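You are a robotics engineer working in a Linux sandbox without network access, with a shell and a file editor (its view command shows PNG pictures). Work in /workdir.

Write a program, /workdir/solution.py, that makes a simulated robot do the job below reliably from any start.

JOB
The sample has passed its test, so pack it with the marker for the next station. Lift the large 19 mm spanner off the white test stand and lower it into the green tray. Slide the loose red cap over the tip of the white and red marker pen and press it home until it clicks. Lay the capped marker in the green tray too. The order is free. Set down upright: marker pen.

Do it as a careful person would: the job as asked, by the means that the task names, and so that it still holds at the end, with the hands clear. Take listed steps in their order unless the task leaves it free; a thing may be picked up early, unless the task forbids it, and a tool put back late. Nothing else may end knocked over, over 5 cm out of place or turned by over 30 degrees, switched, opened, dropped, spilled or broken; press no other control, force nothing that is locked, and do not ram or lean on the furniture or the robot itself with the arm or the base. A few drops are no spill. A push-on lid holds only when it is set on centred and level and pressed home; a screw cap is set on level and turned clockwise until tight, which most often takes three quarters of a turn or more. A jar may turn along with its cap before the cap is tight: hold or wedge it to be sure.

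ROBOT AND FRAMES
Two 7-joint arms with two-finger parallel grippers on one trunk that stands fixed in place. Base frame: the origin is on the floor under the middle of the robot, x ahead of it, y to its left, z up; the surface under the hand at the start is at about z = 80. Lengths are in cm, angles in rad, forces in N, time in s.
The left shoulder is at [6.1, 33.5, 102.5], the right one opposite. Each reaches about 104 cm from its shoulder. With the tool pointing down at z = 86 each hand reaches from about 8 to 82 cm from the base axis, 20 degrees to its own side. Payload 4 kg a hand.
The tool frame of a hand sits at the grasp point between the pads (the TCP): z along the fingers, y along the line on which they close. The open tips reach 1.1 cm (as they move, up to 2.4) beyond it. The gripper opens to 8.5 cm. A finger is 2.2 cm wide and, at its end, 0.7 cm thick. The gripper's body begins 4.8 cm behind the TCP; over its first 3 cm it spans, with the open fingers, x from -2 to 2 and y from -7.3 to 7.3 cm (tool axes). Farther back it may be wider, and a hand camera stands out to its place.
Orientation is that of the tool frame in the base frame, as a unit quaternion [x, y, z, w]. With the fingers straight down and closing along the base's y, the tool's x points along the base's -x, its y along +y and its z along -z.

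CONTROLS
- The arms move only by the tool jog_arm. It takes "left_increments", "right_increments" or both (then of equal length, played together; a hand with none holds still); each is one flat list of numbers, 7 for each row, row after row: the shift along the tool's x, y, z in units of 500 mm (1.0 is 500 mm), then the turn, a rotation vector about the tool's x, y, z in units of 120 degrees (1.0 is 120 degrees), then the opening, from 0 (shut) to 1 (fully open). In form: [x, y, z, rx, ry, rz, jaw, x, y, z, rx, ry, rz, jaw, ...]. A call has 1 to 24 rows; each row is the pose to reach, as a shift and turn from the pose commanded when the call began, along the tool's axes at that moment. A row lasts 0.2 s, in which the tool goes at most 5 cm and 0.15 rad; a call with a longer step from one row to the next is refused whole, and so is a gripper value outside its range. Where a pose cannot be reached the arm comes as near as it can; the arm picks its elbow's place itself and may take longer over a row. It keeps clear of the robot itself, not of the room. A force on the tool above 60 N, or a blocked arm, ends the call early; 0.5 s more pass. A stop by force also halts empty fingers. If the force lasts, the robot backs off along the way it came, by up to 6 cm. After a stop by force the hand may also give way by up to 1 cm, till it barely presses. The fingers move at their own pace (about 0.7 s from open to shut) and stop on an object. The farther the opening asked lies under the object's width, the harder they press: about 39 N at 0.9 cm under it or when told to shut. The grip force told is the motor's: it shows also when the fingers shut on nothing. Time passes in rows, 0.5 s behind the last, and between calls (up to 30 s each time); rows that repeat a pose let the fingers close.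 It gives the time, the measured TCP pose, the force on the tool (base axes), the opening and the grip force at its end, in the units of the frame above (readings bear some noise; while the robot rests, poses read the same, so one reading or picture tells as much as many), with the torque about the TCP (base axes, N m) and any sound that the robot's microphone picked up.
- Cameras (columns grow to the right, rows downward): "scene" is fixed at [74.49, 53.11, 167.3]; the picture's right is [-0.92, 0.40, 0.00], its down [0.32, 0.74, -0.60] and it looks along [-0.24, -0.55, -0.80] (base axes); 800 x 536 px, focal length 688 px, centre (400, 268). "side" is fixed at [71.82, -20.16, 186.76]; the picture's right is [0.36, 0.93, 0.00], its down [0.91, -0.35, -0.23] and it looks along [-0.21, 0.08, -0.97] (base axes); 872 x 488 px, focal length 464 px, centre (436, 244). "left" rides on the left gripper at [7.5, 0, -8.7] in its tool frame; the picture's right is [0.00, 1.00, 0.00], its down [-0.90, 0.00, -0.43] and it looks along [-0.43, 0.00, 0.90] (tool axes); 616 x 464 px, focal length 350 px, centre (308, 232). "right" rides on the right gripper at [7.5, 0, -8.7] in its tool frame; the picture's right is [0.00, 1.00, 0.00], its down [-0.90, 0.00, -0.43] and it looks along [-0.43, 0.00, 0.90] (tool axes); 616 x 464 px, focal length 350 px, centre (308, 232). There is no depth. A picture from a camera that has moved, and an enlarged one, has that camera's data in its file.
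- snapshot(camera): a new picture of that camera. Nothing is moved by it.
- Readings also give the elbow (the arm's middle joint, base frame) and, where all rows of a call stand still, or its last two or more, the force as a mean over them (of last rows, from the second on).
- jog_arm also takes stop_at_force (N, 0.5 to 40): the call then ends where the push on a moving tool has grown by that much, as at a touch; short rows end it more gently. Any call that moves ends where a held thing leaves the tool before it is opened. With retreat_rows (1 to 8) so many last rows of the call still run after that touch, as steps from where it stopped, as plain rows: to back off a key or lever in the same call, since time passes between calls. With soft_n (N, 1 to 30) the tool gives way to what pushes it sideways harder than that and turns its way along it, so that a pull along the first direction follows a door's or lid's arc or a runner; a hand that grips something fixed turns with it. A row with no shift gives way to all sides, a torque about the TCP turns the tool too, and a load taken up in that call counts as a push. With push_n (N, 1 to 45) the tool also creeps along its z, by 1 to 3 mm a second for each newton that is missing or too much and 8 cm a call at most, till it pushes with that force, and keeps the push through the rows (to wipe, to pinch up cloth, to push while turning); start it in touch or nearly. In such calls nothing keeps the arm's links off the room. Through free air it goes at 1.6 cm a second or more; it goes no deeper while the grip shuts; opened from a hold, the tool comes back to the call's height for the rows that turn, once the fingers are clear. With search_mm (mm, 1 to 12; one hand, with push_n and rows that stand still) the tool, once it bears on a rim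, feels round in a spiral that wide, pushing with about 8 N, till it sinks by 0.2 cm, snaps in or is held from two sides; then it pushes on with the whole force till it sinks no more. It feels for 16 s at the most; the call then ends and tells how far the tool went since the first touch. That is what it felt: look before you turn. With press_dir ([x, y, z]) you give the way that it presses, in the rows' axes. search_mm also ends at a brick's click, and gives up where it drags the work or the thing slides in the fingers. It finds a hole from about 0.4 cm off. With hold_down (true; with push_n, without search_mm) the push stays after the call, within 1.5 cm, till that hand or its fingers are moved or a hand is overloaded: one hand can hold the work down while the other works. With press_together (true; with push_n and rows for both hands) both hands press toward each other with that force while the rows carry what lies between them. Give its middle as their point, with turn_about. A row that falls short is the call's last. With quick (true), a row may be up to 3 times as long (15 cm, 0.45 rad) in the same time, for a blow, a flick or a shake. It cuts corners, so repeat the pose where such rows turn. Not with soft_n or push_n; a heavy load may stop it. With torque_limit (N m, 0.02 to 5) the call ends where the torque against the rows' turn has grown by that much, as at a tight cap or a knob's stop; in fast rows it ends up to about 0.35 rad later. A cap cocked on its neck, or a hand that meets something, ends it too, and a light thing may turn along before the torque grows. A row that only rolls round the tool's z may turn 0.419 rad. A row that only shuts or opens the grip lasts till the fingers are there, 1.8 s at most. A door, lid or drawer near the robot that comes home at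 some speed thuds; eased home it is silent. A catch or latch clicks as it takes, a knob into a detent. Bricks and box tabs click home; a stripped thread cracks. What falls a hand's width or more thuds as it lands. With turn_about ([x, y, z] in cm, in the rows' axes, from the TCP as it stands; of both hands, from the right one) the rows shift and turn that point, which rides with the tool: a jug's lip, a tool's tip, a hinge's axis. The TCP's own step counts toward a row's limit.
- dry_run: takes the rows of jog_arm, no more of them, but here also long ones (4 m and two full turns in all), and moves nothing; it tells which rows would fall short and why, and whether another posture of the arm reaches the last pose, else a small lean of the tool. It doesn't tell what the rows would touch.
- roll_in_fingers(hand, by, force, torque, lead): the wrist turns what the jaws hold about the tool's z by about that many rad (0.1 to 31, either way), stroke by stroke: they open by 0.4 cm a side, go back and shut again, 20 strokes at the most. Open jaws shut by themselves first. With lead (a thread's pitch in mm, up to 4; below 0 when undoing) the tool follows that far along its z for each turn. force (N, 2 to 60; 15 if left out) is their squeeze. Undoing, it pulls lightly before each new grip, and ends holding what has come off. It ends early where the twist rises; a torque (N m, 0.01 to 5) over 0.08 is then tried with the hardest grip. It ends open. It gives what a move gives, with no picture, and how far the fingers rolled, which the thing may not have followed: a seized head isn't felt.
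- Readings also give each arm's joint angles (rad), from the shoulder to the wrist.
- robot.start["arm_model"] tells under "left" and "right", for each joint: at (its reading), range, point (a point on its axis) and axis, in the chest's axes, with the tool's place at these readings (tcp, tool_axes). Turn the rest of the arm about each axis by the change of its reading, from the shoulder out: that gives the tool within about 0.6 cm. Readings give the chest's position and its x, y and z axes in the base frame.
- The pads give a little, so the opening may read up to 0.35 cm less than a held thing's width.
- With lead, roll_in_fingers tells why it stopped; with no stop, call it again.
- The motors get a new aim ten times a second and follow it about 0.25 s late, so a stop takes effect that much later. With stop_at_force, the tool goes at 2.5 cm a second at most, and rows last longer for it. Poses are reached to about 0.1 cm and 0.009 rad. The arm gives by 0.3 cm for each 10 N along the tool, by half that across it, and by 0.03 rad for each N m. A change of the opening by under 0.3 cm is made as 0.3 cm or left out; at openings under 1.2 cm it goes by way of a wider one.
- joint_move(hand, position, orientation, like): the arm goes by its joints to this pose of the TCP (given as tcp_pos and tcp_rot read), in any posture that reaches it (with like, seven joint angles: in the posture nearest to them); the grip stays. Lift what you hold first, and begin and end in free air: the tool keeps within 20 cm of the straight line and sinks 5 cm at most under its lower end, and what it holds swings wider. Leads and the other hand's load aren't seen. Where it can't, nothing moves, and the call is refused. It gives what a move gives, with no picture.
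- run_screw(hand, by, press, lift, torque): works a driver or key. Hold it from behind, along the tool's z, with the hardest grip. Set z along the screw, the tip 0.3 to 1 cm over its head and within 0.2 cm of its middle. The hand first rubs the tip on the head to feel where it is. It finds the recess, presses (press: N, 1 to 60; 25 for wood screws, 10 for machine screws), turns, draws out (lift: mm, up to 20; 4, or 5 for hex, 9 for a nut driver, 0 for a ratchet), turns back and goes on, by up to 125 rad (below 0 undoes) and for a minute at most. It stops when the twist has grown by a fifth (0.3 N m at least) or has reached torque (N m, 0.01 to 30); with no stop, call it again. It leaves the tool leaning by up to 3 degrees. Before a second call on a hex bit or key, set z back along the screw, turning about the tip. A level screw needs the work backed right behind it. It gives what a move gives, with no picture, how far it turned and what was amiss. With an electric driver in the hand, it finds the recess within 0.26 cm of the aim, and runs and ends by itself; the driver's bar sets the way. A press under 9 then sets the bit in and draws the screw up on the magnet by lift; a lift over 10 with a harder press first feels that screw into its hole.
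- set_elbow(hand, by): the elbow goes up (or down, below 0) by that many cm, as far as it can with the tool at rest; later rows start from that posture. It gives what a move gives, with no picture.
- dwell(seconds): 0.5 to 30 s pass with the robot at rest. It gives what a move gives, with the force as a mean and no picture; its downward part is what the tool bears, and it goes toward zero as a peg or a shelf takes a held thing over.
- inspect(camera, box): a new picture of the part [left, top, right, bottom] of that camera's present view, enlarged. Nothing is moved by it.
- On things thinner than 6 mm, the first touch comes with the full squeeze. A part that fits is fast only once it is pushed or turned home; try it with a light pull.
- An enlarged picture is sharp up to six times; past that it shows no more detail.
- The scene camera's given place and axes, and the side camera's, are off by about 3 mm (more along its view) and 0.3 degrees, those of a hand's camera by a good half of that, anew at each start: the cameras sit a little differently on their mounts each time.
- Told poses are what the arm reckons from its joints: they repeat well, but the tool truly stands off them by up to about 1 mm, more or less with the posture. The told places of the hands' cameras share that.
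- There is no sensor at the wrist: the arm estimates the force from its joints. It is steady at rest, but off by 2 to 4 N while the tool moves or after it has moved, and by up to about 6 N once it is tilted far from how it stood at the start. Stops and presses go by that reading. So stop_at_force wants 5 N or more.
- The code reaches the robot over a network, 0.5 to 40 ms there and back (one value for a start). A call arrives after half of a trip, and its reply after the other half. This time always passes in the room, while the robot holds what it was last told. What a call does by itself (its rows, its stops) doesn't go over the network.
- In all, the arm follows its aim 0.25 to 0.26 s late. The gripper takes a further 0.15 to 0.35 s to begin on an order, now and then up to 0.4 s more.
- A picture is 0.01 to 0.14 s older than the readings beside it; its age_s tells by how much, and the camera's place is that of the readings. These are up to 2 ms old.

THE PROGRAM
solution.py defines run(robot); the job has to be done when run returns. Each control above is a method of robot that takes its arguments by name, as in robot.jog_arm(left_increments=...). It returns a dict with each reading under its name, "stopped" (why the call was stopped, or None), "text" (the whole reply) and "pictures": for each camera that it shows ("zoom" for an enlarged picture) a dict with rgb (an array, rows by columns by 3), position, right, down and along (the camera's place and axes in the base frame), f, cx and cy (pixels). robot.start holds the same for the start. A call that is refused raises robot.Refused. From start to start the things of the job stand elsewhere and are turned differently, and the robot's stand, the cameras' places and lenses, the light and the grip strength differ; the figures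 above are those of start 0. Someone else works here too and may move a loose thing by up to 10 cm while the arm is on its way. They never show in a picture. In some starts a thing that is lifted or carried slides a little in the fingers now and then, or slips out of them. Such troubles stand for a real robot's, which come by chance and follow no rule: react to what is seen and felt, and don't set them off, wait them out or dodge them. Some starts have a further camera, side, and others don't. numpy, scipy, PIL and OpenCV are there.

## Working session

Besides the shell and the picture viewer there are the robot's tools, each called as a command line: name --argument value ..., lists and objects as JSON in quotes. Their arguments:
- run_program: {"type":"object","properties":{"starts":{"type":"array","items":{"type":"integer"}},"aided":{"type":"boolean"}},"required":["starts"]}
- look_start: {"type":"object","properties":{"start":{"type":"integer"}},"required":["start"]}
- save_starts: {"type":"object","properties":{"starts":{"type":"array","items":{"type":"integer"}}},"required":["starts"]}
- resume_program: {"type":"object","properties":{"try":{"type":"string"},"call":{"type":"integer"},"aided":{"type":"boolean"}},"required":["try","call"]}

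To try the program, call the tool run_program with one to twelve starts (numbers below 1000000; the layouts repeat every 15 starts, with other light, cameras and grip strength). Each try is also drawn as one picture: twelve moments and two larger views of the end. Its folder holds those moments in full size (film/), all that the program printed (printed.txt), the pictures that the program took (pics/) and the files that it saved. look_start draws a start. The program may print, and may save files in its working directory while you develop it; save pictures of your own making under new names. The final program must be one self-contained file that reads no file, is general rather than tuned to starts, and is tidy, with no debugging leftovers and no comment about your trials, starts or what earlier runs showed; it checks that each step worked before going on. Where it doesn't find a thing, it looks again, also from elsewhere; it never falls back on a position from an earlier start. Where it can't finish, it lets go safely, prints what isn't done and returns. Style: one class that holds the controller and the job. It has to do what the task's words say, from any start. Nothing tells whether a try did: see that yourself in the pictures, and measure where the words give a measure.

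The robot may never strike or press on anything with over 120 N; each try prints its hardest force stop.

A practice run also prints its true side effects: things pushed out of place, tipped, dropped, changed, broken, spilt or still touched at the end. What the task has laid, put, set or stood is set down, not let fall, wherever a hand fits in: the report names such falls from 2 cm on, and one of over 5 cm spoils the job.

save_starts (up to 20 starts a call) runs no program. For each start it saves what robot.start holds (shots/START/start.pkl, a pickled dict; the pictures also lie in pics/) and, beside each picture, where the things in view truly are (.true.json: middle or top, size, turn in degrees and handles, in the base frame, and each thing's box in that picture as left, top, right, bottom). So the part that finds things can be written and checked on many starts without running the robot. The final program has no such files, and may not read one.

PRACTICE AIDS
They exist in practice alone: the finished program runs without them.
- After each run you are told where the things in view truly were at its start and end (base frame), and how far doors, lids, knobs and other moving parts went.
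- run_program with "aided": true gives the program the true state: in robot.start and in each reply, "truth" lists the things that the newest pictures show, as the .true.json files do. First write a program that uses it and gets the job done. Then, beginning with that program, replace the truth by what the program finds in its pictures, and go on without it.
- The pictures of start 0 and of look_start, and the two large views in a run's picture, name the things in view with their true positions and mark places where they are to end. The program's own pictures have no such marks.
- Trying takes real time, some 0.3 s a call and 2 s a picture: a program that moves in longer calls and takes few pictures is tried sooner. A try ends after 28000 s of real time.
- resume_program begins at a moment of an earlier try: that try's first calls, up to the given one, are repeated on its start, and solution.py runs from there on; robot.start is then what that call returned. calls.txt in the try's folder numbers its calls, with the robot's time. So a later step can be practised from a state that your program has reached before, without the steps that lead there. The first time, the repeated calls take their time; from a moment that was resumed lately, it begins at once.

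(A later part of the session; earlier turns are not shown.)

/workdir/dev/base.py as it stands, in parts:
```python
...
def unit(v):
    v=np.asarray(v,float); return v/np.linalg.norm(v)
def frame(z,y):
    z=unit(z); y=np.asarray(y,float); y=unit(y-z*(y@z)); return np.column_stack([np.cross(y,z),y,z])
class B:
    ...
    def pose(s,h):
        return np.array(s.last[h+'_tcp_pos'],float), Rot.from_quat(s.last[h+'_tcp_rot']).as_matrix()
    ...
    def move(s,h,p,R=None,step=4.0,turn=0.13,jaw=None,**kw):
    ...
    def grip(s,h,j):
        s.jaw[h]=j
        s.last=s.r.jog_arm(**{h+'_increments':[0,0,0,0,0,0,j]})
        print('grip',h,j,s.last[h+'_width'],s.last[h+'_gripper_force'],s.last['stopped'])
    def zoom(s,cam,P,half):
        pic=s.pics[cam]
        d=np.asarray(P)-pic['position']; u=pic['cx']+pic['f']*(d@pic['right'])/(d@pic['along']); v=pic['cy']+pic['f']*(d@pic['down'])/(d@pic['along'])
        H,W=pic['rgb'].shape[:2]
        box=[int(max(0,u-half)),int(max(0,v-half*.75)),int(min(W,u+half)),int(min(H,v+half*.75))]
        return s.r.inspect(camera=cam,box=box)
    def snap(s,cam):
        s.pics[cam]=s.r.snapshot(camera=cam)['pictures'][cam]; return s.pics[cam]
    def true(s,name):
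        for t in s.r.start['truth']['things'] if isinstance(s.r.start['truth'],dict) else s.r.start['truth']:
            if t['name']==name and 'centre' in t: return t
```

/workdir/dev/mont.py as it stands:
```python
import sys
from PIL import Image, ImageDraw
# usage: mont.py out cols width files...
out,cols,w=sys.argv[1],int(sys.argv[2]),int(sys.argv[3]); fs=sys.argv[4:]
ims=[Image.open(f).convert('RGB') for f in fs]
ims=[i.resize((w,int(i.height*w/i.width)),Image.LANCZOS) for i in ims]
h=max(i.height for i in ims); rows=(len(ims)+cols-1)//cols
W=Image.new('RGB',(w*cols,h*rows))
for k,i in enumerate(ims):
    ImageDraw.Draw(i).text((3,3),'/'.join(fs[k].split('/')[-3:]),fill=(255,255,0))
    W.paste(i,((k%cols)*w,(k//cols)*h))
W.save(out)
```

View /workdir/dev/m.png

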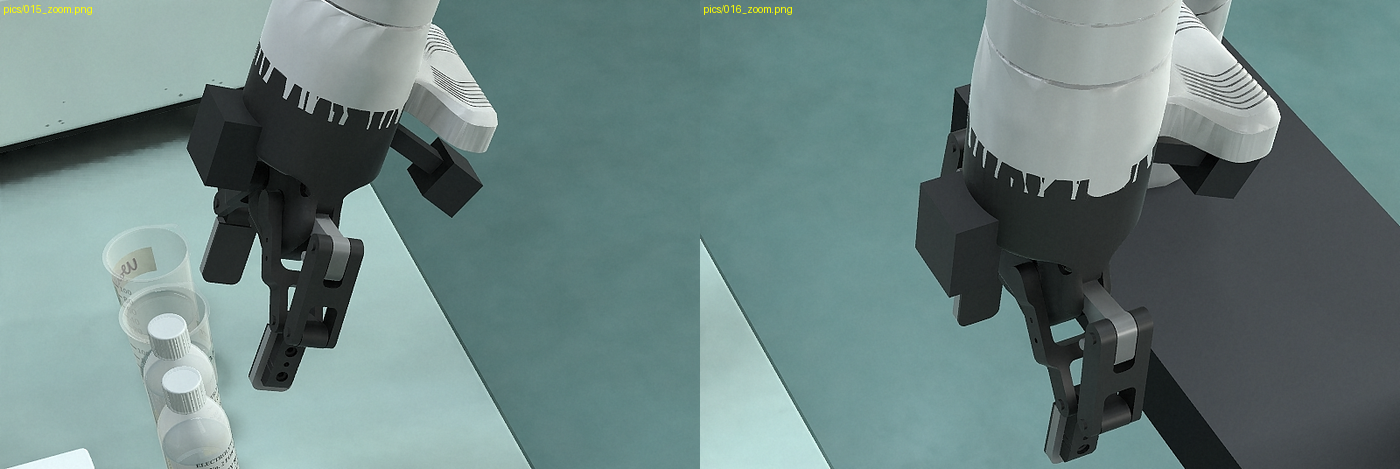

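View /workdir/runs/003_start0/film.png

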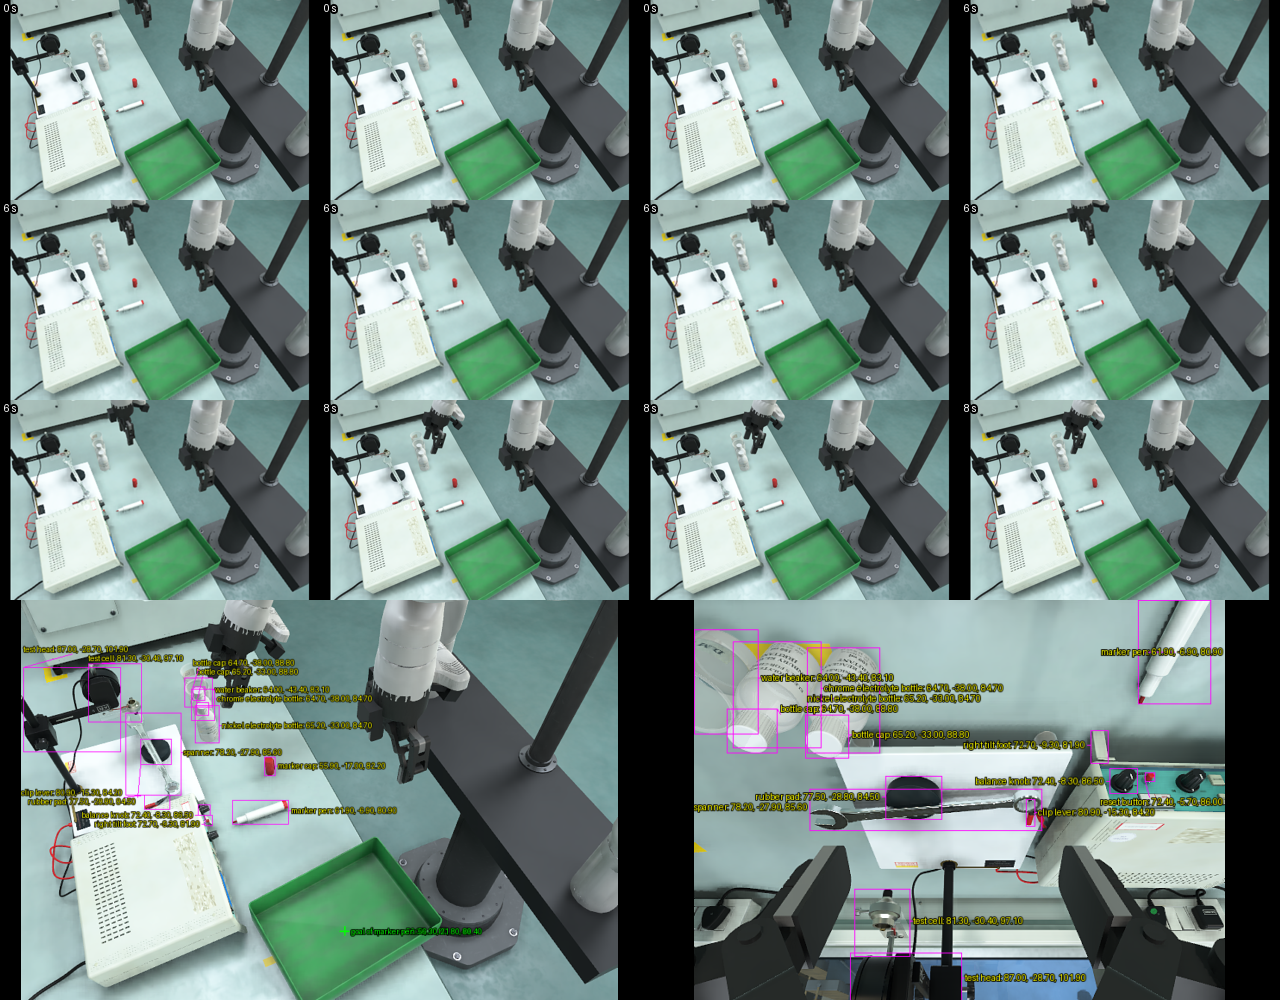

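```bash
cd /workdir; cat > dev/tri.py <<'E'
import json,numpy as np
def cam(f):
    j=json.load(open(f)); return {k:np.array(v) for k,v in j.items()}
def ray(c,u,v):
    d=c['along']+c['right']*(u-c['cx'])/c['f']+c['down']*(v-c['cy'])/c['f']; return d/np.linalg.norm(d)
def tri(*obs):
    A=np.zeros((3,3));b=np.zeros(3)
    for c,u,v in obs:
        d=ray(c,u,v);M=np.eye(3)-np.outer(d,d);A+=M;b+=M@c['position']
    p=np.linalg.solve(A,b)
    return p.round(2),[round(float(np.linalg.norm(np.cross(ray(c,u,v),p-c['position']))),2) for c,u,v in obs]
def onz(c,u,v,z):
    d=ray(c,u,v); return (c['position']+d*(z-c['position'][2])/d[2]).round(2)
E
cat > dev/t1.py <<'E'
from tri import *
P='/workdir/runs/003_start0/pics/'
A=lambda u,v:(cam(P+'001_zoom.json'),u/.95,v/.95)
B=lambda u,v:(cam(P+'002_zoom.json'),(u-760)/.8716,v/.8716)
k=760/616
C=lambda u,v:(cam(P+'013_zoom.json'),(u-760)/k,(v-1144)/k)
D=lambda u,v:(cam(P+'012_right.json'),u/k,(v-1144)/k)
M=lambda u,v:(cam(P+'008_zoom.json'),(u-760)/k,(v-572)/k)
K=lambda u,v:(cam(P+'005_zoom.json'),u/k,(v-572)/k)
print('cell top',tri(A(321,110),B(1088,254)))
print('cell tip',tri(A(341,160),C(1023,1537)))
print('screw',tri(A(320,96),B(1037,274),C(953,1582)))
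print('ring',tri(A(490,459),B(1342,94),C(1332,1342)))
print('pad',tri(A(422,305),B(1127,197)), onz(*B(1127,197),85.2))
print('plate corner',tri(A(503,203),B(963,134)), onz(*C(1430,1220),83.8),onz(*C(1310,1486),83.8),onz(*C(1000,1484),83.8))
print('post foot',tri(A(92,474),C(1157,1477)))
print('open end tips',onz(*B(916,300),85.9),onz(*B(927,346),85.9),onz(*B(1370,92),86),onz(*B(997,309),85.9))
for z in (104,107.4): print('dial',z,[onz(*B(*q),z) for q in [(1101,396),(1040,320),(1100,292),(1145,297),(1178,400),(1060,420)]])
print('instr corner',tri(A(582,492),D(497,1490)), [onz(*B(1430,0),z) for z in (89,90)],[onz(*B(1520,250),z) for z in (88,89,90)])
print('marker', onz(*M(1132,641),80.0),onz(*M(1132,660),81.8),onz(*M(1132,691),81.8),onz(*M(1132,957),81.8),onz(*M(1132,1008),81.55),onz(*M(1132,1023),81.1))
print('widths',onz(*M(1095,680),80.9),onz(*M(1170,680),80.9),onz(*M(1101,940),80.9),onz(*M(1165,940),80.9),onz(*M(1110,960),80.9),onz(*M(1155,960),80.9),onz(*M(1111,995),80.9),onz(*M(1154,995),80.9),onz(*M(1126,1015),80.9),onz(*M(1139,1015),80.9))
print('cap',onz(*K(264,950),84.35),onz(*K(449,950),84.35),onz(*K(357,1025),84.4),onz(*K(357,646),80),onz(*K(280,705),80),onz(*K(439,705),80))
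print('shaft',onz(*B(1219,152),85.7),onz(*B(1230,175),85.7),onz(*B(1290,118),85.7),onz(*B(1299,137),85.7),onz(*B(1040,246),85.7),onz(*B(1053,272),85.7))
print('ring d',onz(*B(1342,66),86),onz(*B(1342,123),86),'open',onz(*B(945,271),85.9),onz(*B(975,356),85.9))
E
cd dev; python3 t1.py; cat ../runs/003_start0/pics/012_right.json
```

```text
cell top (array([ 78.15, -29.99,  98.98]), [0.12, 0.12])
cell tip (array([ 78.27, -30.82,  94.93]), [0.11, 0.11])
screw (array([ 78.14, -33.02,  96.95]), [0.3, 0.35, 0.27])
ring (array([ 76.19, -16.88,  86.47]), [0.24, 0.39, 0.28])
pad (array([ 77.05, -28.61,  86.37]), [0.01, 0.01]) [ 77.1  -28.71  85.2 ]
plate corner (array([ 71.26, -35.64,  85.03]), [0.14, 0.14]) [ 70.8  -13.45  83.8 ] [ 96.75 -14.79  83.8 ] [ 96.34 -37.55  83.8 ]
post foot (array([ 94.63, -26.02,  84.16]), [0.07, 0.07])
open end tips [ 77.94 -40.35  85.9 ] [ 80.22 -40.53  85.9 ] [ 76.65 -15.08  86.  ] [ 79.81 -36.65  85.9 ]
dial 104 [array([ 83.09, -30.8 , 104.  ]), array([ 79.42, -32.17, 104.  ]), array([ 79.27, -29.47, 104.  ]), array([ 80.12, -27.79, 104.  ]), array([ 84.36, -27.89, 104.  ]), array([ 83.35, -32.68, 104.  ])]
dial 107.4 [array([ 82.62, -30.36, 107.4 ]), array([ 79.11, -31.67, 107.4 ]), array([ 78.96, -29.09, 107.4 ]), array([ 79.78, -27.47, 107.4 ]), array([ 83.84, -27.58, 107.4 ]), array([ 82.88, -32.17, 107.4 ])]
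instr corner (array([ 74.31, -14.44,  89.39]), [3.06, 3.06]) [array([ 73.38, -10.7 ,  89.  ]), array([ 73.37, -10.8 ,  90.  ])] [array([ 86.3, -11. ,  88. ]), array([ 86.16, -11.1 ,  89.  ]), array([ 86.01, -11.19,  90.  ])]
marker [56.15 -7.22 80.  ] [55.99 -7.22 81.8 ] [56.76 -7.22 81.8 ] [64.62 -7.24 81.8 ] [66.69 -7.24 81.55] [67.7  -7.24 81.1 ]
widths [56.83 -8.12 80.9 ] [56.84 -6.3  80.9 ] [64.76 -8.12 80.9 ] [64.77 -6.3  80.9 ] [65.48 -7.87 80.9 ] [65.49 -6.58 80.9 ] [66.8  -7.86 80.9 ] [66.8  -6.59 80.9 ] [67.58 -7.42 80.9 ] [67.58 -7.03 80.9 ]
cap [ 55.96 -18.12  84.35] [ 55.96 -16.33  84.35] [ 56.84 -17.23  84.4 ] [ 55.12 -17.25  80.  ] [ 55.9  -18.13  80.  ] [ 55.9  -16.32  80.  ]
shaft [ 76.67 -23.46  85.7 ] [ 77.94 -23.34  85.7 ] [ 76.4  -19.42  85.7 ] [ 77.45 -19.33  85.7 ] [ 77.74 -33.64  85.7 ] [ 79.16 -33.44  85.7 ]
ring d [ 74.91 -15.96  86.  ] [ 77.57 -17.    86.  ] open [ 77.15 -38.53  85.9 ] [ 81.53 -38.42  85.9 ]
{"position": [51.35, -24.0, 105.38], "right": [0.0038, 1.0, -0.0001], "down": [0.6187, -0.0022, 0.7857], "along": [0.7857, -0.0031, -0.6187], "f": 350.1, "cx": 308.0, "cy": 232.0, "age_s": 0.085}
```

```bash
cd /workdir; cat >> dev/base.py <<'E'
    def path(s,h,p,R,twist=None,step=4.0,turn=0.13,**kw):
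        p0,R0=s.pose(h)
        ax=np.cross(R0[:,2],R[:,2]); ang=np.arctan2(np.linalg.norm(ax),R0[:,2]@R[:,2])
        sw=unit(ax)*ang if ang>1e-6 else np.zeros(3)
        M=(Rot.from_rotvec(sw).as_matrix()@R0).T@R; tw=np.arctan2(M[1,0],M[0,0])
        q7=s.last[h+'_joint angles'][6]
        tw=min((tw,tw+2*np.pi,tw-2*np.pi),key=lambda t:abs(q7-t)+(0 if twist is None else 10*abs(t-twist)))
        n=max(1,int(np.ceil(max(np.linalg.norm(p-p0)/step,np.hypot(ang,tw)/turn))))
        poses=[(p0+(p-p0)*k/n,Rot.from_rotvec(sw*k/n).as_matrix()@R0@Rot.from_rotvec([0,0,tw*k/n]).as_matrix()) for k in range(1,n+1)]
        for i in range(0,n,20):
            p0,R0=s.pose(h); rows=[]
            for pp,RR in poses[i:i+20]: rows+=[*(R0.T@(pp-p0)/50),*(Rot.from_matrix(R0.T@RR).as_rotvec()/np.radians(120)),s.jaw[h]]
            s.last=s.r.jog_arm(**{h+'_increments':[float(x) for x in rows]},**kw)
            if s.last['stopped']: break
        print('path',h,np.round(p,2),'->',s.last[h+'_tcp_pos'],'F',s.last[h+'_contact_force'],'q',s.last[h+'_joint angles'],s.last['stopped'])
    def tr(s,*names):
        r=s.r.snapshot(camera='scene'); out={}
        for t in r['truth']:
            if t['name'] in names and 'centre' in t: print('   TRUE',t); out[t['name']]=t
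        return out
    def extra(s):
        print('   ',[l for l in s.last['text'].split('\n') if not l.startswith(('left_','right_','chest','time_s'))])
E
cat dev/base.py > solution.py; cat >> solution.py <<'E'
def run(robot):
    b=B(robot); A=np.array
    m=A(b.true('marker pen')['centre']); c=A(b.true('marker cap')['centre']); t=A(b.true('pass tray')['centre'])
    R=frame([0,0,-1],[0,-1,0]); g=A([m[0]-0.9,m[1],82.55])
    b.jaw['right']=.5
    b.path('right',g+[-4,0,16],R)
    b.move('right',g+[0,0,5],R); b.snap('right')
    b.move('right',g,R,step=1.5); b.move('right',g,R)
    b.grip('right',0); b.extra(); b.snap('right')
    b.move('right',g+[-3,0,8],R,step=2); b.tr('marker pen')
    RA=frame([0,1,0],[1,0,0]); pa=A([50,-25,96.])
    b.path('right',pa,RA); b.snap('right'); b.tr('marker pen')
    b.path('right',A([45,-35,100.]),RA)
    RB=frame([0,0,-1],[0,1,0]); gc=A([c[0],c[1],84.4-0.2])
    b.jaw['left']=.5
    b.path('left',gc+[0,0,8],RB); b.snap('left')
    b.move('left',gc,RB,step=1.5); b.move('left',gc,RB); b.snap('left')
    b.grip('left',0); b.extra(); b.snap('left')
    b.move('left',gc+[0,0,3],RB,step=1.5); b.snap('left'); b.tr('marker cap')
    b.move('left',A([52,-3,112.]),RB)
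    pa=A([52,-4.65,96.]); b.move('right',pa,RA); b.move('right',pa,RA)
    top=96+6.8
    b.move('left',A([52,-3,top+4.2+.7]),RB,step=1.5); b.move('left',A([52,-3,top+4.2+.7]),RB); b.extra()
    b.snap('left'); b.snap('right'); b.tr('marker cap','marker pen')
    b.zoom('scene',[52,-3,top],60)
E
```

```text
(no output)
```

run_program --starts '[0]' --aided true

```text
start 0: the program ran to its end; ended at 33 s after 33 calls; force stops 0; side effects: marker is still touched; marker/cap is still touched; picture: runs/004_start0/film.png
truly, at the start (base frame, cm): spanner middle [78.2, -27.9, 85.6], turned -82.0 degrees; pass tray top [56.3, 21.8, 80.4], turned 8.0 degrees; marker pen middle [61.9, -6.9, 80.9], turned -90.0 degrees; bottle cap middle [65.2, -33.0, 88.8], turned -123.0 degrees; bottle cap middle [64.7, -38.0, 88.8], turned -98.0 degrees; marker cap middle [55.9, -17.0, 82.2], turned -90.0 degrees; nickel electrolyte bottle middle [65.2, -33.0, 84.7], turned -123.0 degrees; chrome electrolyte bottle middle [64.7, -38.0, 84.7], turned -98.0 degrees; pass tray middle [56.3, 21.8, 83.0], turned 8.0 degrees; water beaker middle [64.0, -43.4, 83.1], turned -138.0 degrees; test cell middle [81.3, -30.4, 97.1], slid to -0.2 (shut -0.2, open 0.4); balance knob middle [72.4, -8.3, 86.5], turned to 0.0 degrees (shut -120.0, open 120.0); stop key middle [73.7, 5.0, 87.9], slid to -0.0 (shut 0.0, open 0.2); waste beaker middle [63.5, -49.6, 83.1], turned -140.0 degrees; rubber pad middle [77.5, -28.8, 84.5], turned -90.0 degrees; list key middle [73.5, 1.3, 87.9], slid to -0.0 (shut 0.0, open 0.2)
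truly, at the end (base frame, cm): spanner middle [78.2, -27.9, 85.6], turned -82.0 degrees; pass tray top [56.3, 21.8, 80.4], turned 8.0 degrees; marker pen middle [51.9, -3.0, 97.0], turned -10.0 degrees; marker cap middle [52.0, -3.0, 105.6], turned -90.0 degrees; balance knob middle [72.4, -8.3, 86.5], turned to 0.0 degrees (shut -120.0, open 120.0); end point knob middle [72.5, -1.9, 86.3], turned to 0.0 degrees (shut -60.0, open 60.0); right tilt foot middle [72.7, -9.3, 81.9], turned to -0.0 degrees (shut 0.0, open 95.0); save key middle [73.4, 5.0, 85.7], slid to -0.0 (shut 0.0, open 0.2); pass tray middle [56.3, 21.8, 83.0], turned 8.0 degrees; bottle cap middle [65.2, -33.0, 88.8], turned -123.0 degrees; crocodile clip middle [79.9, -14.6, 84.2], turned -158.0 degrees; left tilt foot middle [73.4, 15.5, 81.9], turned to -0.0 degrees (shut 0.0, open 95.0); clip lever middle [80.9, -15.3, 84.2], turned to -0.0 degrees (shut 0.0, open 26.0); nickel electrolyte bottle middle [65.2, -33.0, 84.7], turned -123.0 degrees; thickness meter middle [85.2, 2.8, 84.9], turned -92.0 degrees; bottle cap middle [64.7, -38.0, 88.8], turned -98.0 degrees
truly, parts that move: test cell slides from -2 (shut) to 4 (open) mm: -2 at the start, -2 to -2 on the way, -2 at the end; balance knob turns from -120 (shut) to 120 (open) degrees: 0 at the start, 0 to 0 on the way, 0 at the end; stop key slides from 0 (shut) to 2 (open) mm: -0 at the start, -0 to -0 on the way, -0 at the end; list key slides from 0 (shut) to 2 (open) mm: -0 at the start, -0 to -0 on the way, -0 at the end; reset button slides from 0 (shut) to 2 (open) mm: -0 at the start, -0 to -0 on the way, -0 at the end; end point knob turns from -60 (shut) to 60 (open) degrees: 0 at the start, 0 to 0 on the way, 0 at the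 end; right tilt foot turns from 0 (shut) to 95 (open) degrees: -0 at the start, -0 to -0 on the way, -0 at the end; mode key slides from 0 (shut) to 2 (open) mm: -0 at the start, -0 to -0 on the way, -0 at the end
98.64] F [-1.9, 0.1, -0.5] q [0.335, 0.696, -0.279, 1.068, 0.175, 1.398, -0.585] None
move right [61.   -6.9  87.55] -> [60.99, -6.95, 87.62] F [-0.2, 0.0, 1.0] w 4.32 None
move right [61.   -6.9  82.55] -> [61.03, -6.98, 82.46] F [-1.7, 0.1, 0.3] w 4.32 None
move right [61.   -6.9  82.55] -> [61.08, -6.85, 82.59] F [-1.0, -1.8, 1.3] w 4.32 None
grip right 0 1.77 38.5 None
    ["right joints allow a turn about the tool's z of: [3.142, -4.014]"]
move right [58.   -6.9  90.55] -> [57.97, -6.85, 90.58] F [-1.1, -0.8, 0.9] w 1.77 None
   TRUE {'name': 'marker pen', 'centre': [58.9, -6.9, 88.9], 'size': [1.8, 1.8, 11.8], 'yaw': -90.0, 'tilt': 90, 'foot_top_z': [87.8, 89.9]}
path right [ 50. -25.  96.] -> [50.01, -25.01, 95.99] F [-0.5, -2.4, -0.8] q [-1.127, 1.639, -1.415, 1.637, 0.0, 1.058, 1.744] None
   TRUE {'name': 'marker pen', 'centre': [50.0, -23.4, 96.9], 'size': [1.8, 1.8, 11.8], 'yaw': -9.0, 'tilt': 0, 'foot_top_z': [91.0, 102.8]}
path right [ 45. -35. 100.] -> [44.87, -34.97, 100.12] F [-1.5, -1.3, 1.2] q [-1.337, 1.56, -1.447, 1.606, -0.033, 1.304, 1.702] None
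path left [ 55.9 -17.   92.2] -> [55.87, -16.89, 92.11] F [-1.1, 1.2, -0.5] q [0.775, 1.269, -0.344, 0.059, 0.335, 1.817, 2.347] None
move left [ 55.9 -17.   84.2] -> [56.0, -17.0, 84.2] F [-0.3, 0.3, -0.5] w 4.23 None
move left [ 55.9 -17.   84.2] -> [55.85, -17.07, 84.19] F [0.2, 0.7, -0.9] w 4.23 None
grip left 0 1.8 38.5 None
    ["left joints allow a turn about the tool's z of: [0.698, -5.411]"]
move left [ 55.9 -17.   87.2] -> [55.86, -17.01, 87.18] F [-0.2, 1.1, -0.9] w 1.8 None
   TRUE {'name': 'marker cap', 'centre': [55.8, -16.9, 85.2], 'size': [1.8, 2.0, 4.4], 'yaw': -90.0, 'tilt': 0, 'foot_top_z': [83.0, 87.4]}
move left [ 52.  -3. 112.] -> [51.86, -2.88, 111.9] F [-0.7, 0.4, -0.3] w 1.8 None
move right [52.   -4.65 96.  ] -> [52.11, -4.71, 95.94] F [-3.2, -3.5, 0.0] w 1.77 None
move right [52.   -4.65 96.  ] -> [51.87, -4.65, 96.02] F [-2.3, -2.6, -0.1] w 1.77 None
move left [ 52.   -3.  107.7] -> [52.01, -2.94, 107.71] F [0.0, 0.6, 1.4] w 1.8 None
move left [ 52.   -3.  107.7] -> [52.07, -3.06, 107.71] F [0.2, 0.8, 0.3] w 1.8 None
    ["left joints allow a turn about the tool's z of: [0.698, -5.76]"]
   TRUE {'name': 'marker pen', 'centre': [51.9, -3.0, 97.0], 'size': [1.8, 1.8, 11.8], 'yaw': -10.0, 'tilt': 0, 'foot_top_z': [91.1, 102.9]}
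   TRUE {'name': 'marker cap', 'centre': [52.0, -3.0, 105.6], 'size': [1.8, 2.0, 4.4], 'yaw': -90.0, 'tilt': 0, 'foot_top_z': [103.4, 107.8]}
```

```bash
cd /workdir/runs/004_start0/; ls pics/*.png | tr '\n' ' '; tail -4 calls.txt; python3 /workdir/dev/mont.py /workdir/dev/m.png 3 500 $(ls pics/*_right.png | sed -n '3,5p') $(ls pics/*_left.png | sed -n '5,6p') $(ls pics/*zoom.png | tail -1)
```

```text
pics/000_left.png pics/000_right.png pics/000_scene.png pics/000_side.png pics/005_right.png pics/009_right.png pics/012_scene.png pics/014_right.png pics/015_scene.png pics/018_left.png pics/022_left.png pics/024_left.png pics/026_left.png pics/027_scene.png pics/034_left.png pics/035_right.png pics/036_scene.png pics/037_zoom.png 30 32.8 s snapshot
31 32.8 s snapshot
32 32.8 s snapshot
33 32.9 s inspect
```

View /workdir/dev/m.png

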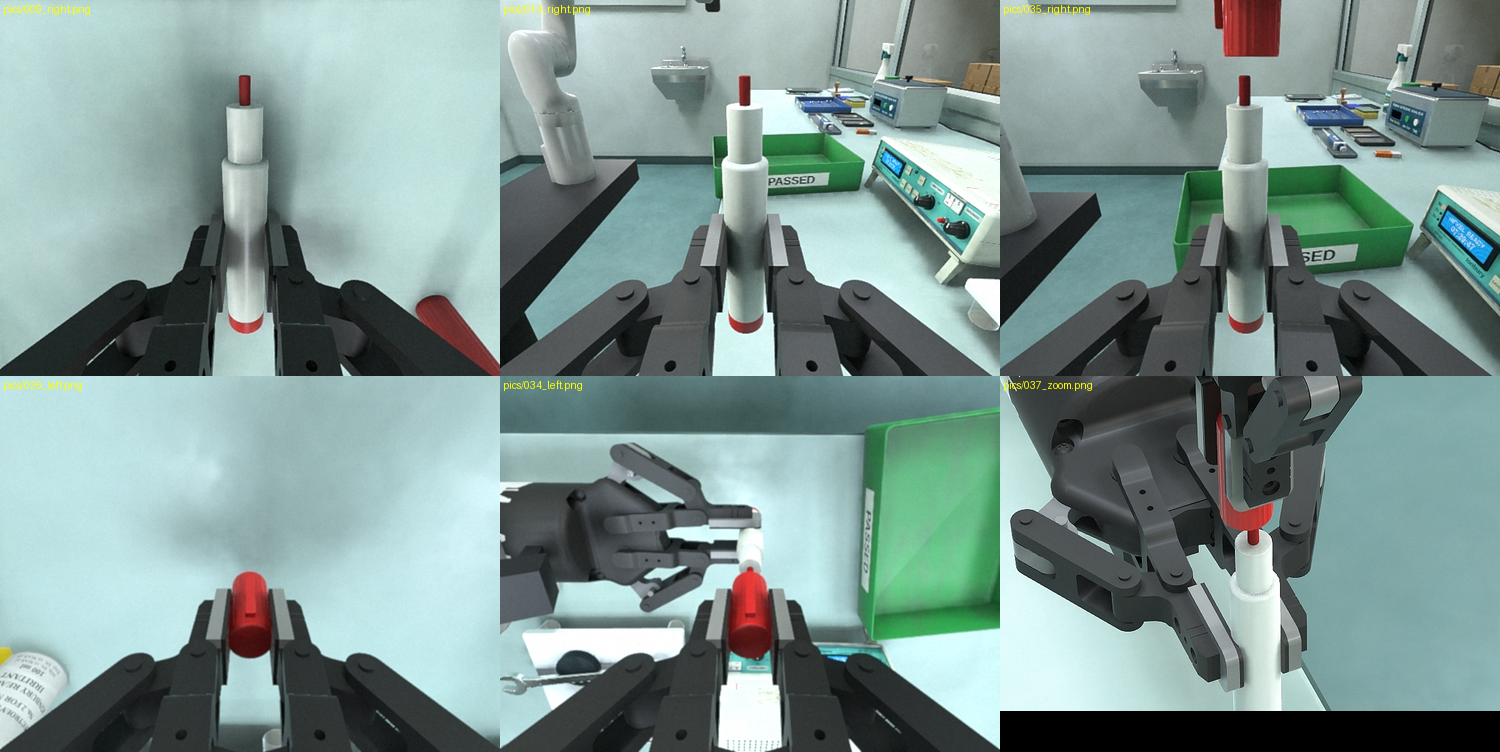

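```bash
cd /workdir; cat dev/base.py > solution.py; cat >> solution.py <<'E'
def run(robot):
    b=B(robot); A=np.array
    b.jaw={'left':0,'right':0}
    def j(h,d,n=1,hold=0,**kw):
        R=b.pose(h)[1]; d=R.T@A(d,float)/50
        rows=[float(x) for k in list(range(1,n+1))+[n]*hold for x in [*(d*k/n),0,0,0,b.jaw[h]]]
        b.last=robot.jog_arm(**{h+'_increments':rows},**kw); L=b.last
        print(h,d.round(4)*50,L['time_s'],L['left_tcp_pos'],L['right_tcp_pos'],L['left_contact_force'],L['right_contact_force'],L['stopped'],[l for l in L['text'].split('\n') if not l.startswith(('left','right','chest','time_s'))])
    j('left',[0,0,0]); j('left',[0,0,0],4)
    for d in ([.05,0,0],[.05,0,0],[.05,0,0],[-.05,0,0],[-.05,0,0],[-.1,0,0],[-.1,0,0],[0,.05,0],[0,.05,0],[0,-.05,0]): j('left',d)
    j('left',[0,0,-1],4)
    b.snap('right'); b.snap('left')
    for i in range(8): j('left',[0,0,-.4],2,stop_at_force=8)
    b.snap('right'); b.tr('marker cap','marker pen')
E
```

```text
(no output)
```

resume_program --try "runs/004_start0" --call 29 --aided true

```text
start 0: the program ran to its end; ended at 50 s after 25 calls; force stops 0; side effects: marker is still touched; marker/cap is still touched; picture: runs/005_start0/film.png
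truly, at the start (base frame, cm): spanner middle [78.2, -27.9, 85.6], turned -82.0 degrees; pass tray top [56.3, 21.8, 80.4], turned 8.0 degrees; marker pen middle [61.9, -6.9, 80.9], turned -90.0 degrees; bottle cap middle [65.2, -33.0, 88.8], turned -123.0 degrees; bottle cap middle [64.7, -38.0, 88.8], turned -98.0 degrees; marker cap middle [55.9, -17.0, 82.2], turned -90.0 degrees; nickel electrolyte bottle middle [65.2, -33.0, 84.7], turned -123.0 degrees; chrome electrolyte bottle middle [64.7, -38.0, 84.7], turned -98.0 degrees; pass tray middle [56.3, 21.8, 83.0], turned 8.0 degrees; water beaker middle [64.0, -43.4, 83.1], turned -138.0 degrees; test cell middle [81.3, -30.4, 97.1], slid to -0.2 (shut -0.2, open 0.4); balance knob middle [72.4, -8.3, 86.5], turned to 0.0 degrees (shut -120.0, open 120.0); stop key middle [73.7, 5.0, 87.9], slid to -0.0 (shut 0.0, open 0.2); waste beaker middle [63.5, -49.6, 83.1], turned -140.0 degrees; rubber pad middle [77.5, -28.8, 84.5], turned -90.0 degrees; list key middle [73.5, 1.3, 87.9], slid to -0.0 (shut 0.0, open 0.2)
truly, at the end (base frame, cm): spanner middle [78.2, -27.9, 85.6], turned -82.0 degrees; pass tray top [56.3, 21.8, 80.4], turned 8.0 degrees; marker pen middle [51.9, -3.0, 96.8], turned -10.0 degrees; marker cap middle [51.8, -3.0, 102.0], turned -90.0 degrees; balance knob middle [72.4, -8.3, 86.5], turned to 0.0 degrees (shut -120.0, open 120.0); end point knob middle [72.5, -1.9, 86.3], turned to 0.0 degrees (shut -60.0, open 60.0); right tilt foot middle [72.7, -9.3, 81.9], turned to -0.0 degrees (shut 0.0, open 95.0); save key middle [73.4, 5.0, 85.7], slid to -0.0 (shut 0.0, open 0.2); pass tray middle [56.3, 21.8, 83.0], turned 8.0 degrees; bottle cap middle [65.2, -33.0, 88.8], turned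 -123.0 degrees; crocodile clip middle [79.9, -14.6, 84.2], turned -158.0 degrees; left tilt foot middle [73.4, 15.5, 81.9], turned to -0.0 degrees (shut 0.0, open 95.0); clip lever middle [80.9, -15.3, 84.2], turned to -0.0 degrees (shut 0.0, open 26.0); nickel electrolyte bottle middle [65.2, -33.0, 84.7], turned -123.0 degrees; thickness meter middle [85.2, 2.8, 84.9], turned -92.0 degrees; bottle cap middle [64.7, -38.0, 88.8], turned -98.0 degrees
truly, parts that move: test cell slides from -2 (shut) to 4 (open) mm: -2 at the start, -2 to -2 on the way, -2 at the end; balance knob turns from -120 (shut) to 120 (open) degrees: 0 at the start, 0 to 0 on the way, 0 at the end; stop key slides from 0 (shut) to 2 (open) mm: -0 at the start, -0 to -0 on the way, -0 at the end; list key slides from 0 (shut) to 2 (open) mm: -0 at the start, -0 to -0 on the way, -0 at the end; reset button slides from 0 (shut) to 2 (open) mm: -0 at the start, -0 to -0 on the way, -0 at the end; end point knob turns from -60 (shut) to 60 (open) degrees: 0 at the start, 0 to 0 on the way, 0 at the end; right tilt foot turns from 0 (shut) to 95 (open) degrees: -0 at the start, -0 to -0 on the way, -0 at the end; mode key slides from 0 (shut) to 2 (open) mm: -0 at the start, -0 to -0 on the way, -0 at the end
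, 96.01] [0.2, 0.8, 0.4] [-2.0, -2.6, -0.2] None []
left [-0.05  0.    0.  ] 35.5 [52.05, -3.08, 107.72] [51.87, -4.62, 96.0] [0.2, 0.8, 0.5] [-2.1, -2.6, -0.1] None []
left [-0.05  0.    0.  ] 36.2 [52.05, -3.08, 107.72] [51.87, -4.62, 96.0] [0.2, 0.8, 0.4] [-2.1, -2.6, 0.0] None []
left [-0.05  0.    0.  ] 36.9 [52.15, -3.12, 107.71] [51.87, -4.62, 96.01] [-0.2, 0.8, 0.4] [-2.0, -2.6, -0.2] None []
left [0.05 0.   0.  ] 37.6 [52.14, -3.12, 107.72] [51.87, -4.62, 96.01] [-0.2, 0.8, 0.4] [-2.0, -2.7, 0.2] None []
left [0.05 0.   0.  ] 38.3 [52.05, -3.07, 107.71] [51.87, -4.62, 96.01] [0.1, 0.6, 0.3] [-2.2, -2.7, 0.1] None []
left [0.1 0.  0. ] 39.0 [51.96, -3.03, 107.73] [51.87, -4.62, 96.01] [0.2, 0.4, 1.0] [-2.0, -2.5, -0.1] None []
left [0.1 0.  0. ] 39.7 [51.83, -3.1, 107.73] [51.87, -4.62, 96.01] [0.6, 0.5, 0.9] [-2.1, -2.6, -0.1] None []
left [ 0.    0.05 -0.  ] 40.4 [51.86, -2.98, 107.71] [51.87, -4.62, 96.01] [0.5, 0.3, 1.0] [-2.1, -2.8, -0.1] None []
left [ 0.    0.05 -0.  ] 41.1 [51.86, -2.99, 107.74] [51.87, -4.62, 96.01] [0.5, 0.3, 1.0] [-2.1, -2.5, 0.0] None []
left [ 0.   -0.05  0.  ] 41.8 [51.86, -2.99, 107.73] [51.87, -4.62, 96.01] [0.5, 0.3, 1.0] [-2.1, -2.7, 0.1] None []
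left [0. 0. 1.] 43.1 [51.83, -3.02, 106.72] [51.87, -4.62, 96.01] [-0.6, 0.6, 2.1] [-2.2, -2.6, -0.1] None []
left [0.  0.  0.4] 44.1 [51.89, -3.06, 106.32] [51.87, -4.62, 96.0] [-1.1, 0.8, 1.7] [-2.0, -2.7, -0.1] None []
left [0.  0.  0.4] 45.0 [51.85, -3.03, 105.87] [51.87, -4.62, 96.01] [-0.8, 1.0, 1.6] [-2.1, -2.7, -0.1] None []
left [0.  0.  0.4] 45.9 [51.84, -3.05, 105.52] [51.87, -4.62, 96.01] [-0.8, 1.3, 1.3] [-2.1, -2.6, -0.1] None []
left [0.  0.  0.4] 46.8 [51.86, -3.03, 105.07] [51.87, -4.62, 96.01] [-0.7, 1.2, 1.2] [-2.1, -2.6, -0.1] None []
left [0.  0.  0.4] 47.7 [51.86, -3.02, 104.69] [51.87, -4.62, 96.01] [0.0, 1.3, 1.0] [-2.2, -2.7, -0.1] None []
left [0.  0.  0.4] 48.6 [51.87, -3.05, 104.36] [51.87, -4.62, 96.01] [-0.2, 1.1, 1.1] [-2.2, -2.8, 0.0] None []
left [0.  0.  0.4] 49.5 [51.85, -3.03, 104.15] [51.87, -4.63, 95.9] [-0.4, 1.1, 5.9] [-0.9, -2.2, -4.2] None []
left [0.  0.  0.4] 50.4 [51.86, -3.06, 104.09] [51.89, -4.65, 95.85] [-0.9, 1.7, 9.4] [-1.1, -3.2, -8.2] None []
   TRUE {'name': 'marker pen', 'centre': [51.9, -3.0, 96.8], 'size': [1.8, 1.8, 11.8], 'yaw': -10.0, 'tilt': 0, 'foot_top_z': [90.9, 102.7]}
   TRUE {'name': 'marker cap', 'centre': [51.8, -3.0, 102.0], 'size': [1.8, 2.0, 4.4], 'yaw': -90.0, 'tilt': 0, 'foot_top_z': [99.8, 104.2]}
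```

```bash
cd /workdir; tail -4 runs/005_start0/calls.txt; cat dev/base.py > solution.py; cat >> solution.py <<'E'
def run(robot):
    b=B(robot); A=np.array
    b.jaw={'left':0,'right':0}
    def j(h,d,n=1,hold=0,**kw):
        R=b.pose(h)[1]; d=R.T@A(d,float)/50
        rows=[float(x) for k in list(range(1,n+1))+[n]*hold for x in [*(d*k/n),0,0,0,b.jaw[h]]]
        b.last=robot.jog_arm(**{h+'_increments':rows},**kw); L=b.last
        print(h,L['left_tcp_pos'],L['right_tcp_pos'],L['left_contact_force'],L['stopped'],[l for l in L['text'].split('\n') if not l.startswith(('left','right','chest','time_s'))])
    for i in range(4): j('left',[0,0,-.25],2)
    print([k for k in b.last if not k.startswith(('left','right','chest','time_s'))])
    b.snap('right'); b.tr('marker cap','marker pen')
    j('left',[0,0,1.2],4)
    j('left',[0,0,.3],2)
    b.grip('right',.6)
    j('right',[0,-8,0],4); b.snap('right')
    RB=frame([0,0,-1],[0,1,0])
    b.move('left',[56,22,100],RB)
    b.move('left',[56,22,94.3],RB,step=2)
    j('left',[0,0,-2],10,stop_at_force=5); b.tr('marker cap','marker pen')
    b.grip('left',.5)
    j('left',[0,0,8],6); b.tr('marker cap','marker pen')
    robot.dwell(seconds=3)
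E
```

```text
51 49.5 s jog_arm
52 50.4 s jog_arm
53 50.4 s snapshot
54 50.4 s snapshot
```

resume_program --try "runs/005_start0" --call 52 --aided true

```text
start 0: the program ran to its end; ended at 71 s after 19 calls; force stops 0; side effects: none; picture: runs/006_start0/film.png
truly, at the start (base frame, cm): spanner middle [78.2, -27.9, 85.6], turned -82.0 degrees; pass tray top [56.3, 21.8, 80.4], turned 8.0 degrees; marker pen middle [61.9, -6.9, 80.9], turned -90.0 degrees; bottle cap middle [65.2, -33.0, 88.8], turned -123.0 degrees; bottle cap middle [64.7, -38.0, 88.8], turned -98.0 degrees; marker cap middle [55.9, -17.0, 82.2], turned -90.0 degrees; nickel electrolyte bottle middle [65.2, -33.0, 84.7], turned -123.0 degrees; chrome electrolyte bottle middle [64.7, -38.0, 84.7], turned -98.0 degrees; pass tray middle [56.3, 21.8, 83.0], turned 8.0 degrees; water beaker middle [64.0, -43.4, 83.1], turned -138.0 degrees; test cell middle [81.3, -30.4, 97.1], slid to -0.2 (shut -0.2, open 0.4); balance knob middle [72.4, -8.3, 86.5], turned to 0.0 degrees (shut -120.0, open 120.0); stop key middle [73.7, 5.0, 87.9], slid to -0.0 (shut 0.0, open 0.2); waste beaker middle [63.5, -49.6, 83.1], turned -140.0 degrees; rubber pad middle [77.5, -28.8, 84.5], turned -90.0 degrees; list key middle [73.5, 1.3, 87.9], slid to -0.0 (shut 0.0, open 0.2)
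truly, at the end (base frame, cm): spanner middle [78.2, -27.9, 85.6], turned -82.0 degrees; pass tray top [56.3, 21.8, 80.4], turned 8.0 degrees; marker pen middle [56.0, 22.0, 86.3], turned -10.0 degrees; marker cap middle [55.9, 22.0, 91.4], turned -90.0 degrees; pass tray middle [56.3, 21.8, 83.0], turned 8.0 degrees; balance knob middle [72.4, -8.3, 86.5], turned to 0.0 degrees (shut -120.0, open 120.0); end point knob middle [72.5, -1.9, 86.3], turned to 0.0 degrees (shut -60.0, open 60.0); bottle cap middle [65.2, -33.0, 88.8], turned -123.0 degrees; right tilt foot middle [72.7, -9.3, 81.9], turned to -0.0 degrees (shut 0.0, open 95.0); left tilt foot middle [73.4, 15.5, 81.9], turned to -0.0 degrees (shut 0.0, open 95.0); list key middle [73.5, 1.3, 87.9], slid to -0.0 (shut 0.0, open 0.2); nickel electrolyte bottle middle [65.2, -33.0, 84.7], turned -123.0 degrees; mode key middle [73.3, 1.3, 85.7], slid to -0.0 (shut 0.0, open 0.2); stop key middle [73.7, 5.0, 87.9], slid to -0.0 (shut 0.0, open 0.2); start key middle [73.3, 3.1, 85.7], slid to -0.0 (shut 0.0, open 0.2); save key middle [73.4, 5.0, 85.7], slid to -0.0 (shut 0.0, open 0.2)
truly, parts that move: test cell slides from -2 (shut) to 4 (open) mm: -2 at the start, -2 to -2 on the way, -2 at the end; balance knob turns from -120 (shut) to 120 (open) degrees: 0 at the start, 0 to 0 on the way, 0 at the end; stop key slides from 0 (shut) to 2 (open) mm: -0 at the start, -0 to -0 on the way, -0 at the end; list key slides from 0 (shut) to 2 (open) mm: -0 at the start, -0 to -0 on the way, -0 at the end; end point knob turns from -60 (shut) to 60 (open) degrees: 0 at the start, 0 to 0 on the way, 0 at the end; right tilt foot turns from 0 (shut) to 95 (open) degrees: -0 at the start, -0 to -0 on the way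, -0 at the end; save key slides from 0 (shut) to 2 (open) mm: -0 at the start, -0 to -0 on the way, -0 at the end; left tilt foot turns from 0 (shut) to 95 (open) degrees: -0 at the start, -0 to -0 on the way, -0 at the end
left [51.86, -3.05, 103.96] [51.9, -4.65, 95.85] [-1.4, 2.0, 11.1] None ['heard: snap']
left [51.86, -3.04, 103.9] [51.92, -4.66, 95.77] [-1.5, 2.4, 13.6] None []
left [51.88, -3.04, 103.82] [51.92, -4.68, 95.69] [-1.9, 2.5, 15.6] None []
left [51.88, -3.08, 103.71] [51.93, -4.69, 95.6] [-2.0, 2.9, 17.4] None []
['stopped', 'text', 'truth', 'pictures']
   TRUE {'name': 'marker pen', 'centre': [51.9, -3.0, 96.5], 'size': [1.8, 1.8, 11.8], 'yaw': -10.0, 'tilt': 0, 'foot_top_z': [90.6, 102.4]}
   TRUE {'name': 'marker cap', 'centre': [51.8, -3.0, 101.7], 'size': [1.8, 2.0, 4.4], 'yaw': -90.0, 'tilt': 0, 'foot_top_z': [99.5, 103.9]}
left [51.87, -3.05, 104.13] [51.89, -4.63, 95.99] [-1.7, 1.7, 4.8] None []
left [51.88, -3.06, 104.16] [51.9, -4.63, 96.02] [-1.5, 1.3, 1.6] None []
grip right 0.6 5.13 0.1 None
right [51.9, -3.04, 104.01] [51.89, -12.62, 96.01] [-0.1, 0.7, -0.1] None []
move left [ 56  22 100] -> [55.82, 22.04, 99.93] F [-0.9, -0.7, -0.5] w 1.8 None
move left [56.  22.  94.3] -> [56.02, 22.01, 94.38] F [-0.9, -0.6, -0.7] w 1.8 None
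left [56.05, 21.98, 93.51] [51.88, -12.58, 96.03] [-1.1, 0.5, 1.3] stopped in row 7 (left hand): the force on the tool changed by as much as was asked; the commanded pose now lies on the row's line, as far along as the tool got ["stopped in row 7 (left hand): the force on the tool changed by as much as was asked; the commanded pose now lies on the row's line, as far along as the tool got"]
   TRUE {'name': 'marker pen', 'centre': [56.0, 22.1, 86.3], 'size': [1.8, 1.8, 11.8], 'yaw': -10.0, 'tilt': 0, 'foot_top_z': [80.4, 92.2]}
   TRUE {'name': 'marker cap', 'centre': [55.9, 22.1, 91.4], 'size': [1.8, 2.0, 4.4], 'yaw': -90.0, 'tilt': 0, 'foot_top_z': [89.2, 93.7]}
grip left 0.5 4.29 0.1 None
left [56.03, 21.96, 101.52] [51.88, -12.57, 96.03] [-0.2, 0.2, -2.9] None []
   TRUE {'name': 'marker pen', 'centre': [56.0, 22.0, 86.3], 'size': [1.8, 1.8, 11.8], 'yaw': -10.0, 'tilt': 0, 'foot_top_z': [80.4, 92.2]}
   TRUE {'name': 'marker cap', 'centre': [55.9, 22.0, 91.4], 'size': [1.8, 2.0, 4.4], 'yaw': -90.0, 'tilt': 0, 'foot_top_z': [89.2, 93.6]}
```

```bash
cd /workdir; cat dev/base.py > solution.py; cat >> solution.py <<'E'
def run(robot):
    b=B(robot); A=np.array
    s=A(b.true('spanner')['centre']); yaw=np.radians(b.true('spanner')['yaw'])
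    u=A([np.cos(yaw),np.sin(yaw),0]); n=A([-u[1],u[0],0])
    g=s-3.8*u; g[2]=85.5
    th=np.radians(20)
    for ph in np.radians(np.arange(0,40,2)):
        z=np.cos(ph)*(np.sin(th)*u+[0,0,-np.cos(th)])+np.sin(ph)*n
        if np.linalg.norm(g-33*z-[6,-33.5,102.5])<71: break
    print('phi',np.degrees(ph))
    z0=np.sin(th)*u+[0,0,-np.cos(th)]
    # closing axis square to the shaft; camera on the ring side
    y=np.cross(z,-u); R=frame(z,y)
    print(R.round(2))
    b.jaw['right']=3.0/8.5
    p=g-z*(2.3-.6)
    b.path('right',p+[-18,2,16],R); 
    b.move('right',p-8*z,R); b.snap('right')
    b.move('right',p,R,step=1,stop_at_force=8); b.snap('right'); b.snap('scene'); b.zoom('scene',g+[0,0,7],100)
    b.grip('right',0); b.tr('spanner'); print(b.last['right_contact_force'],b.last['right_wrist_torque'])
    b.move('right',p+[0,0,2],R,step=1); b.tr('spanner');print(b.last['right_contact_force'],b.last['right_wrist_torque']); b.snap('right')
    b.move('right',p+[-3,0,6],R,step=1.5)
    b.move('right',p+[-18,3,7],R,step=3); b.tr('spanner'); b.snap('right'); b.zoom('scene',g+[-18,3,9],100)
E
```

```text
(no output)
```

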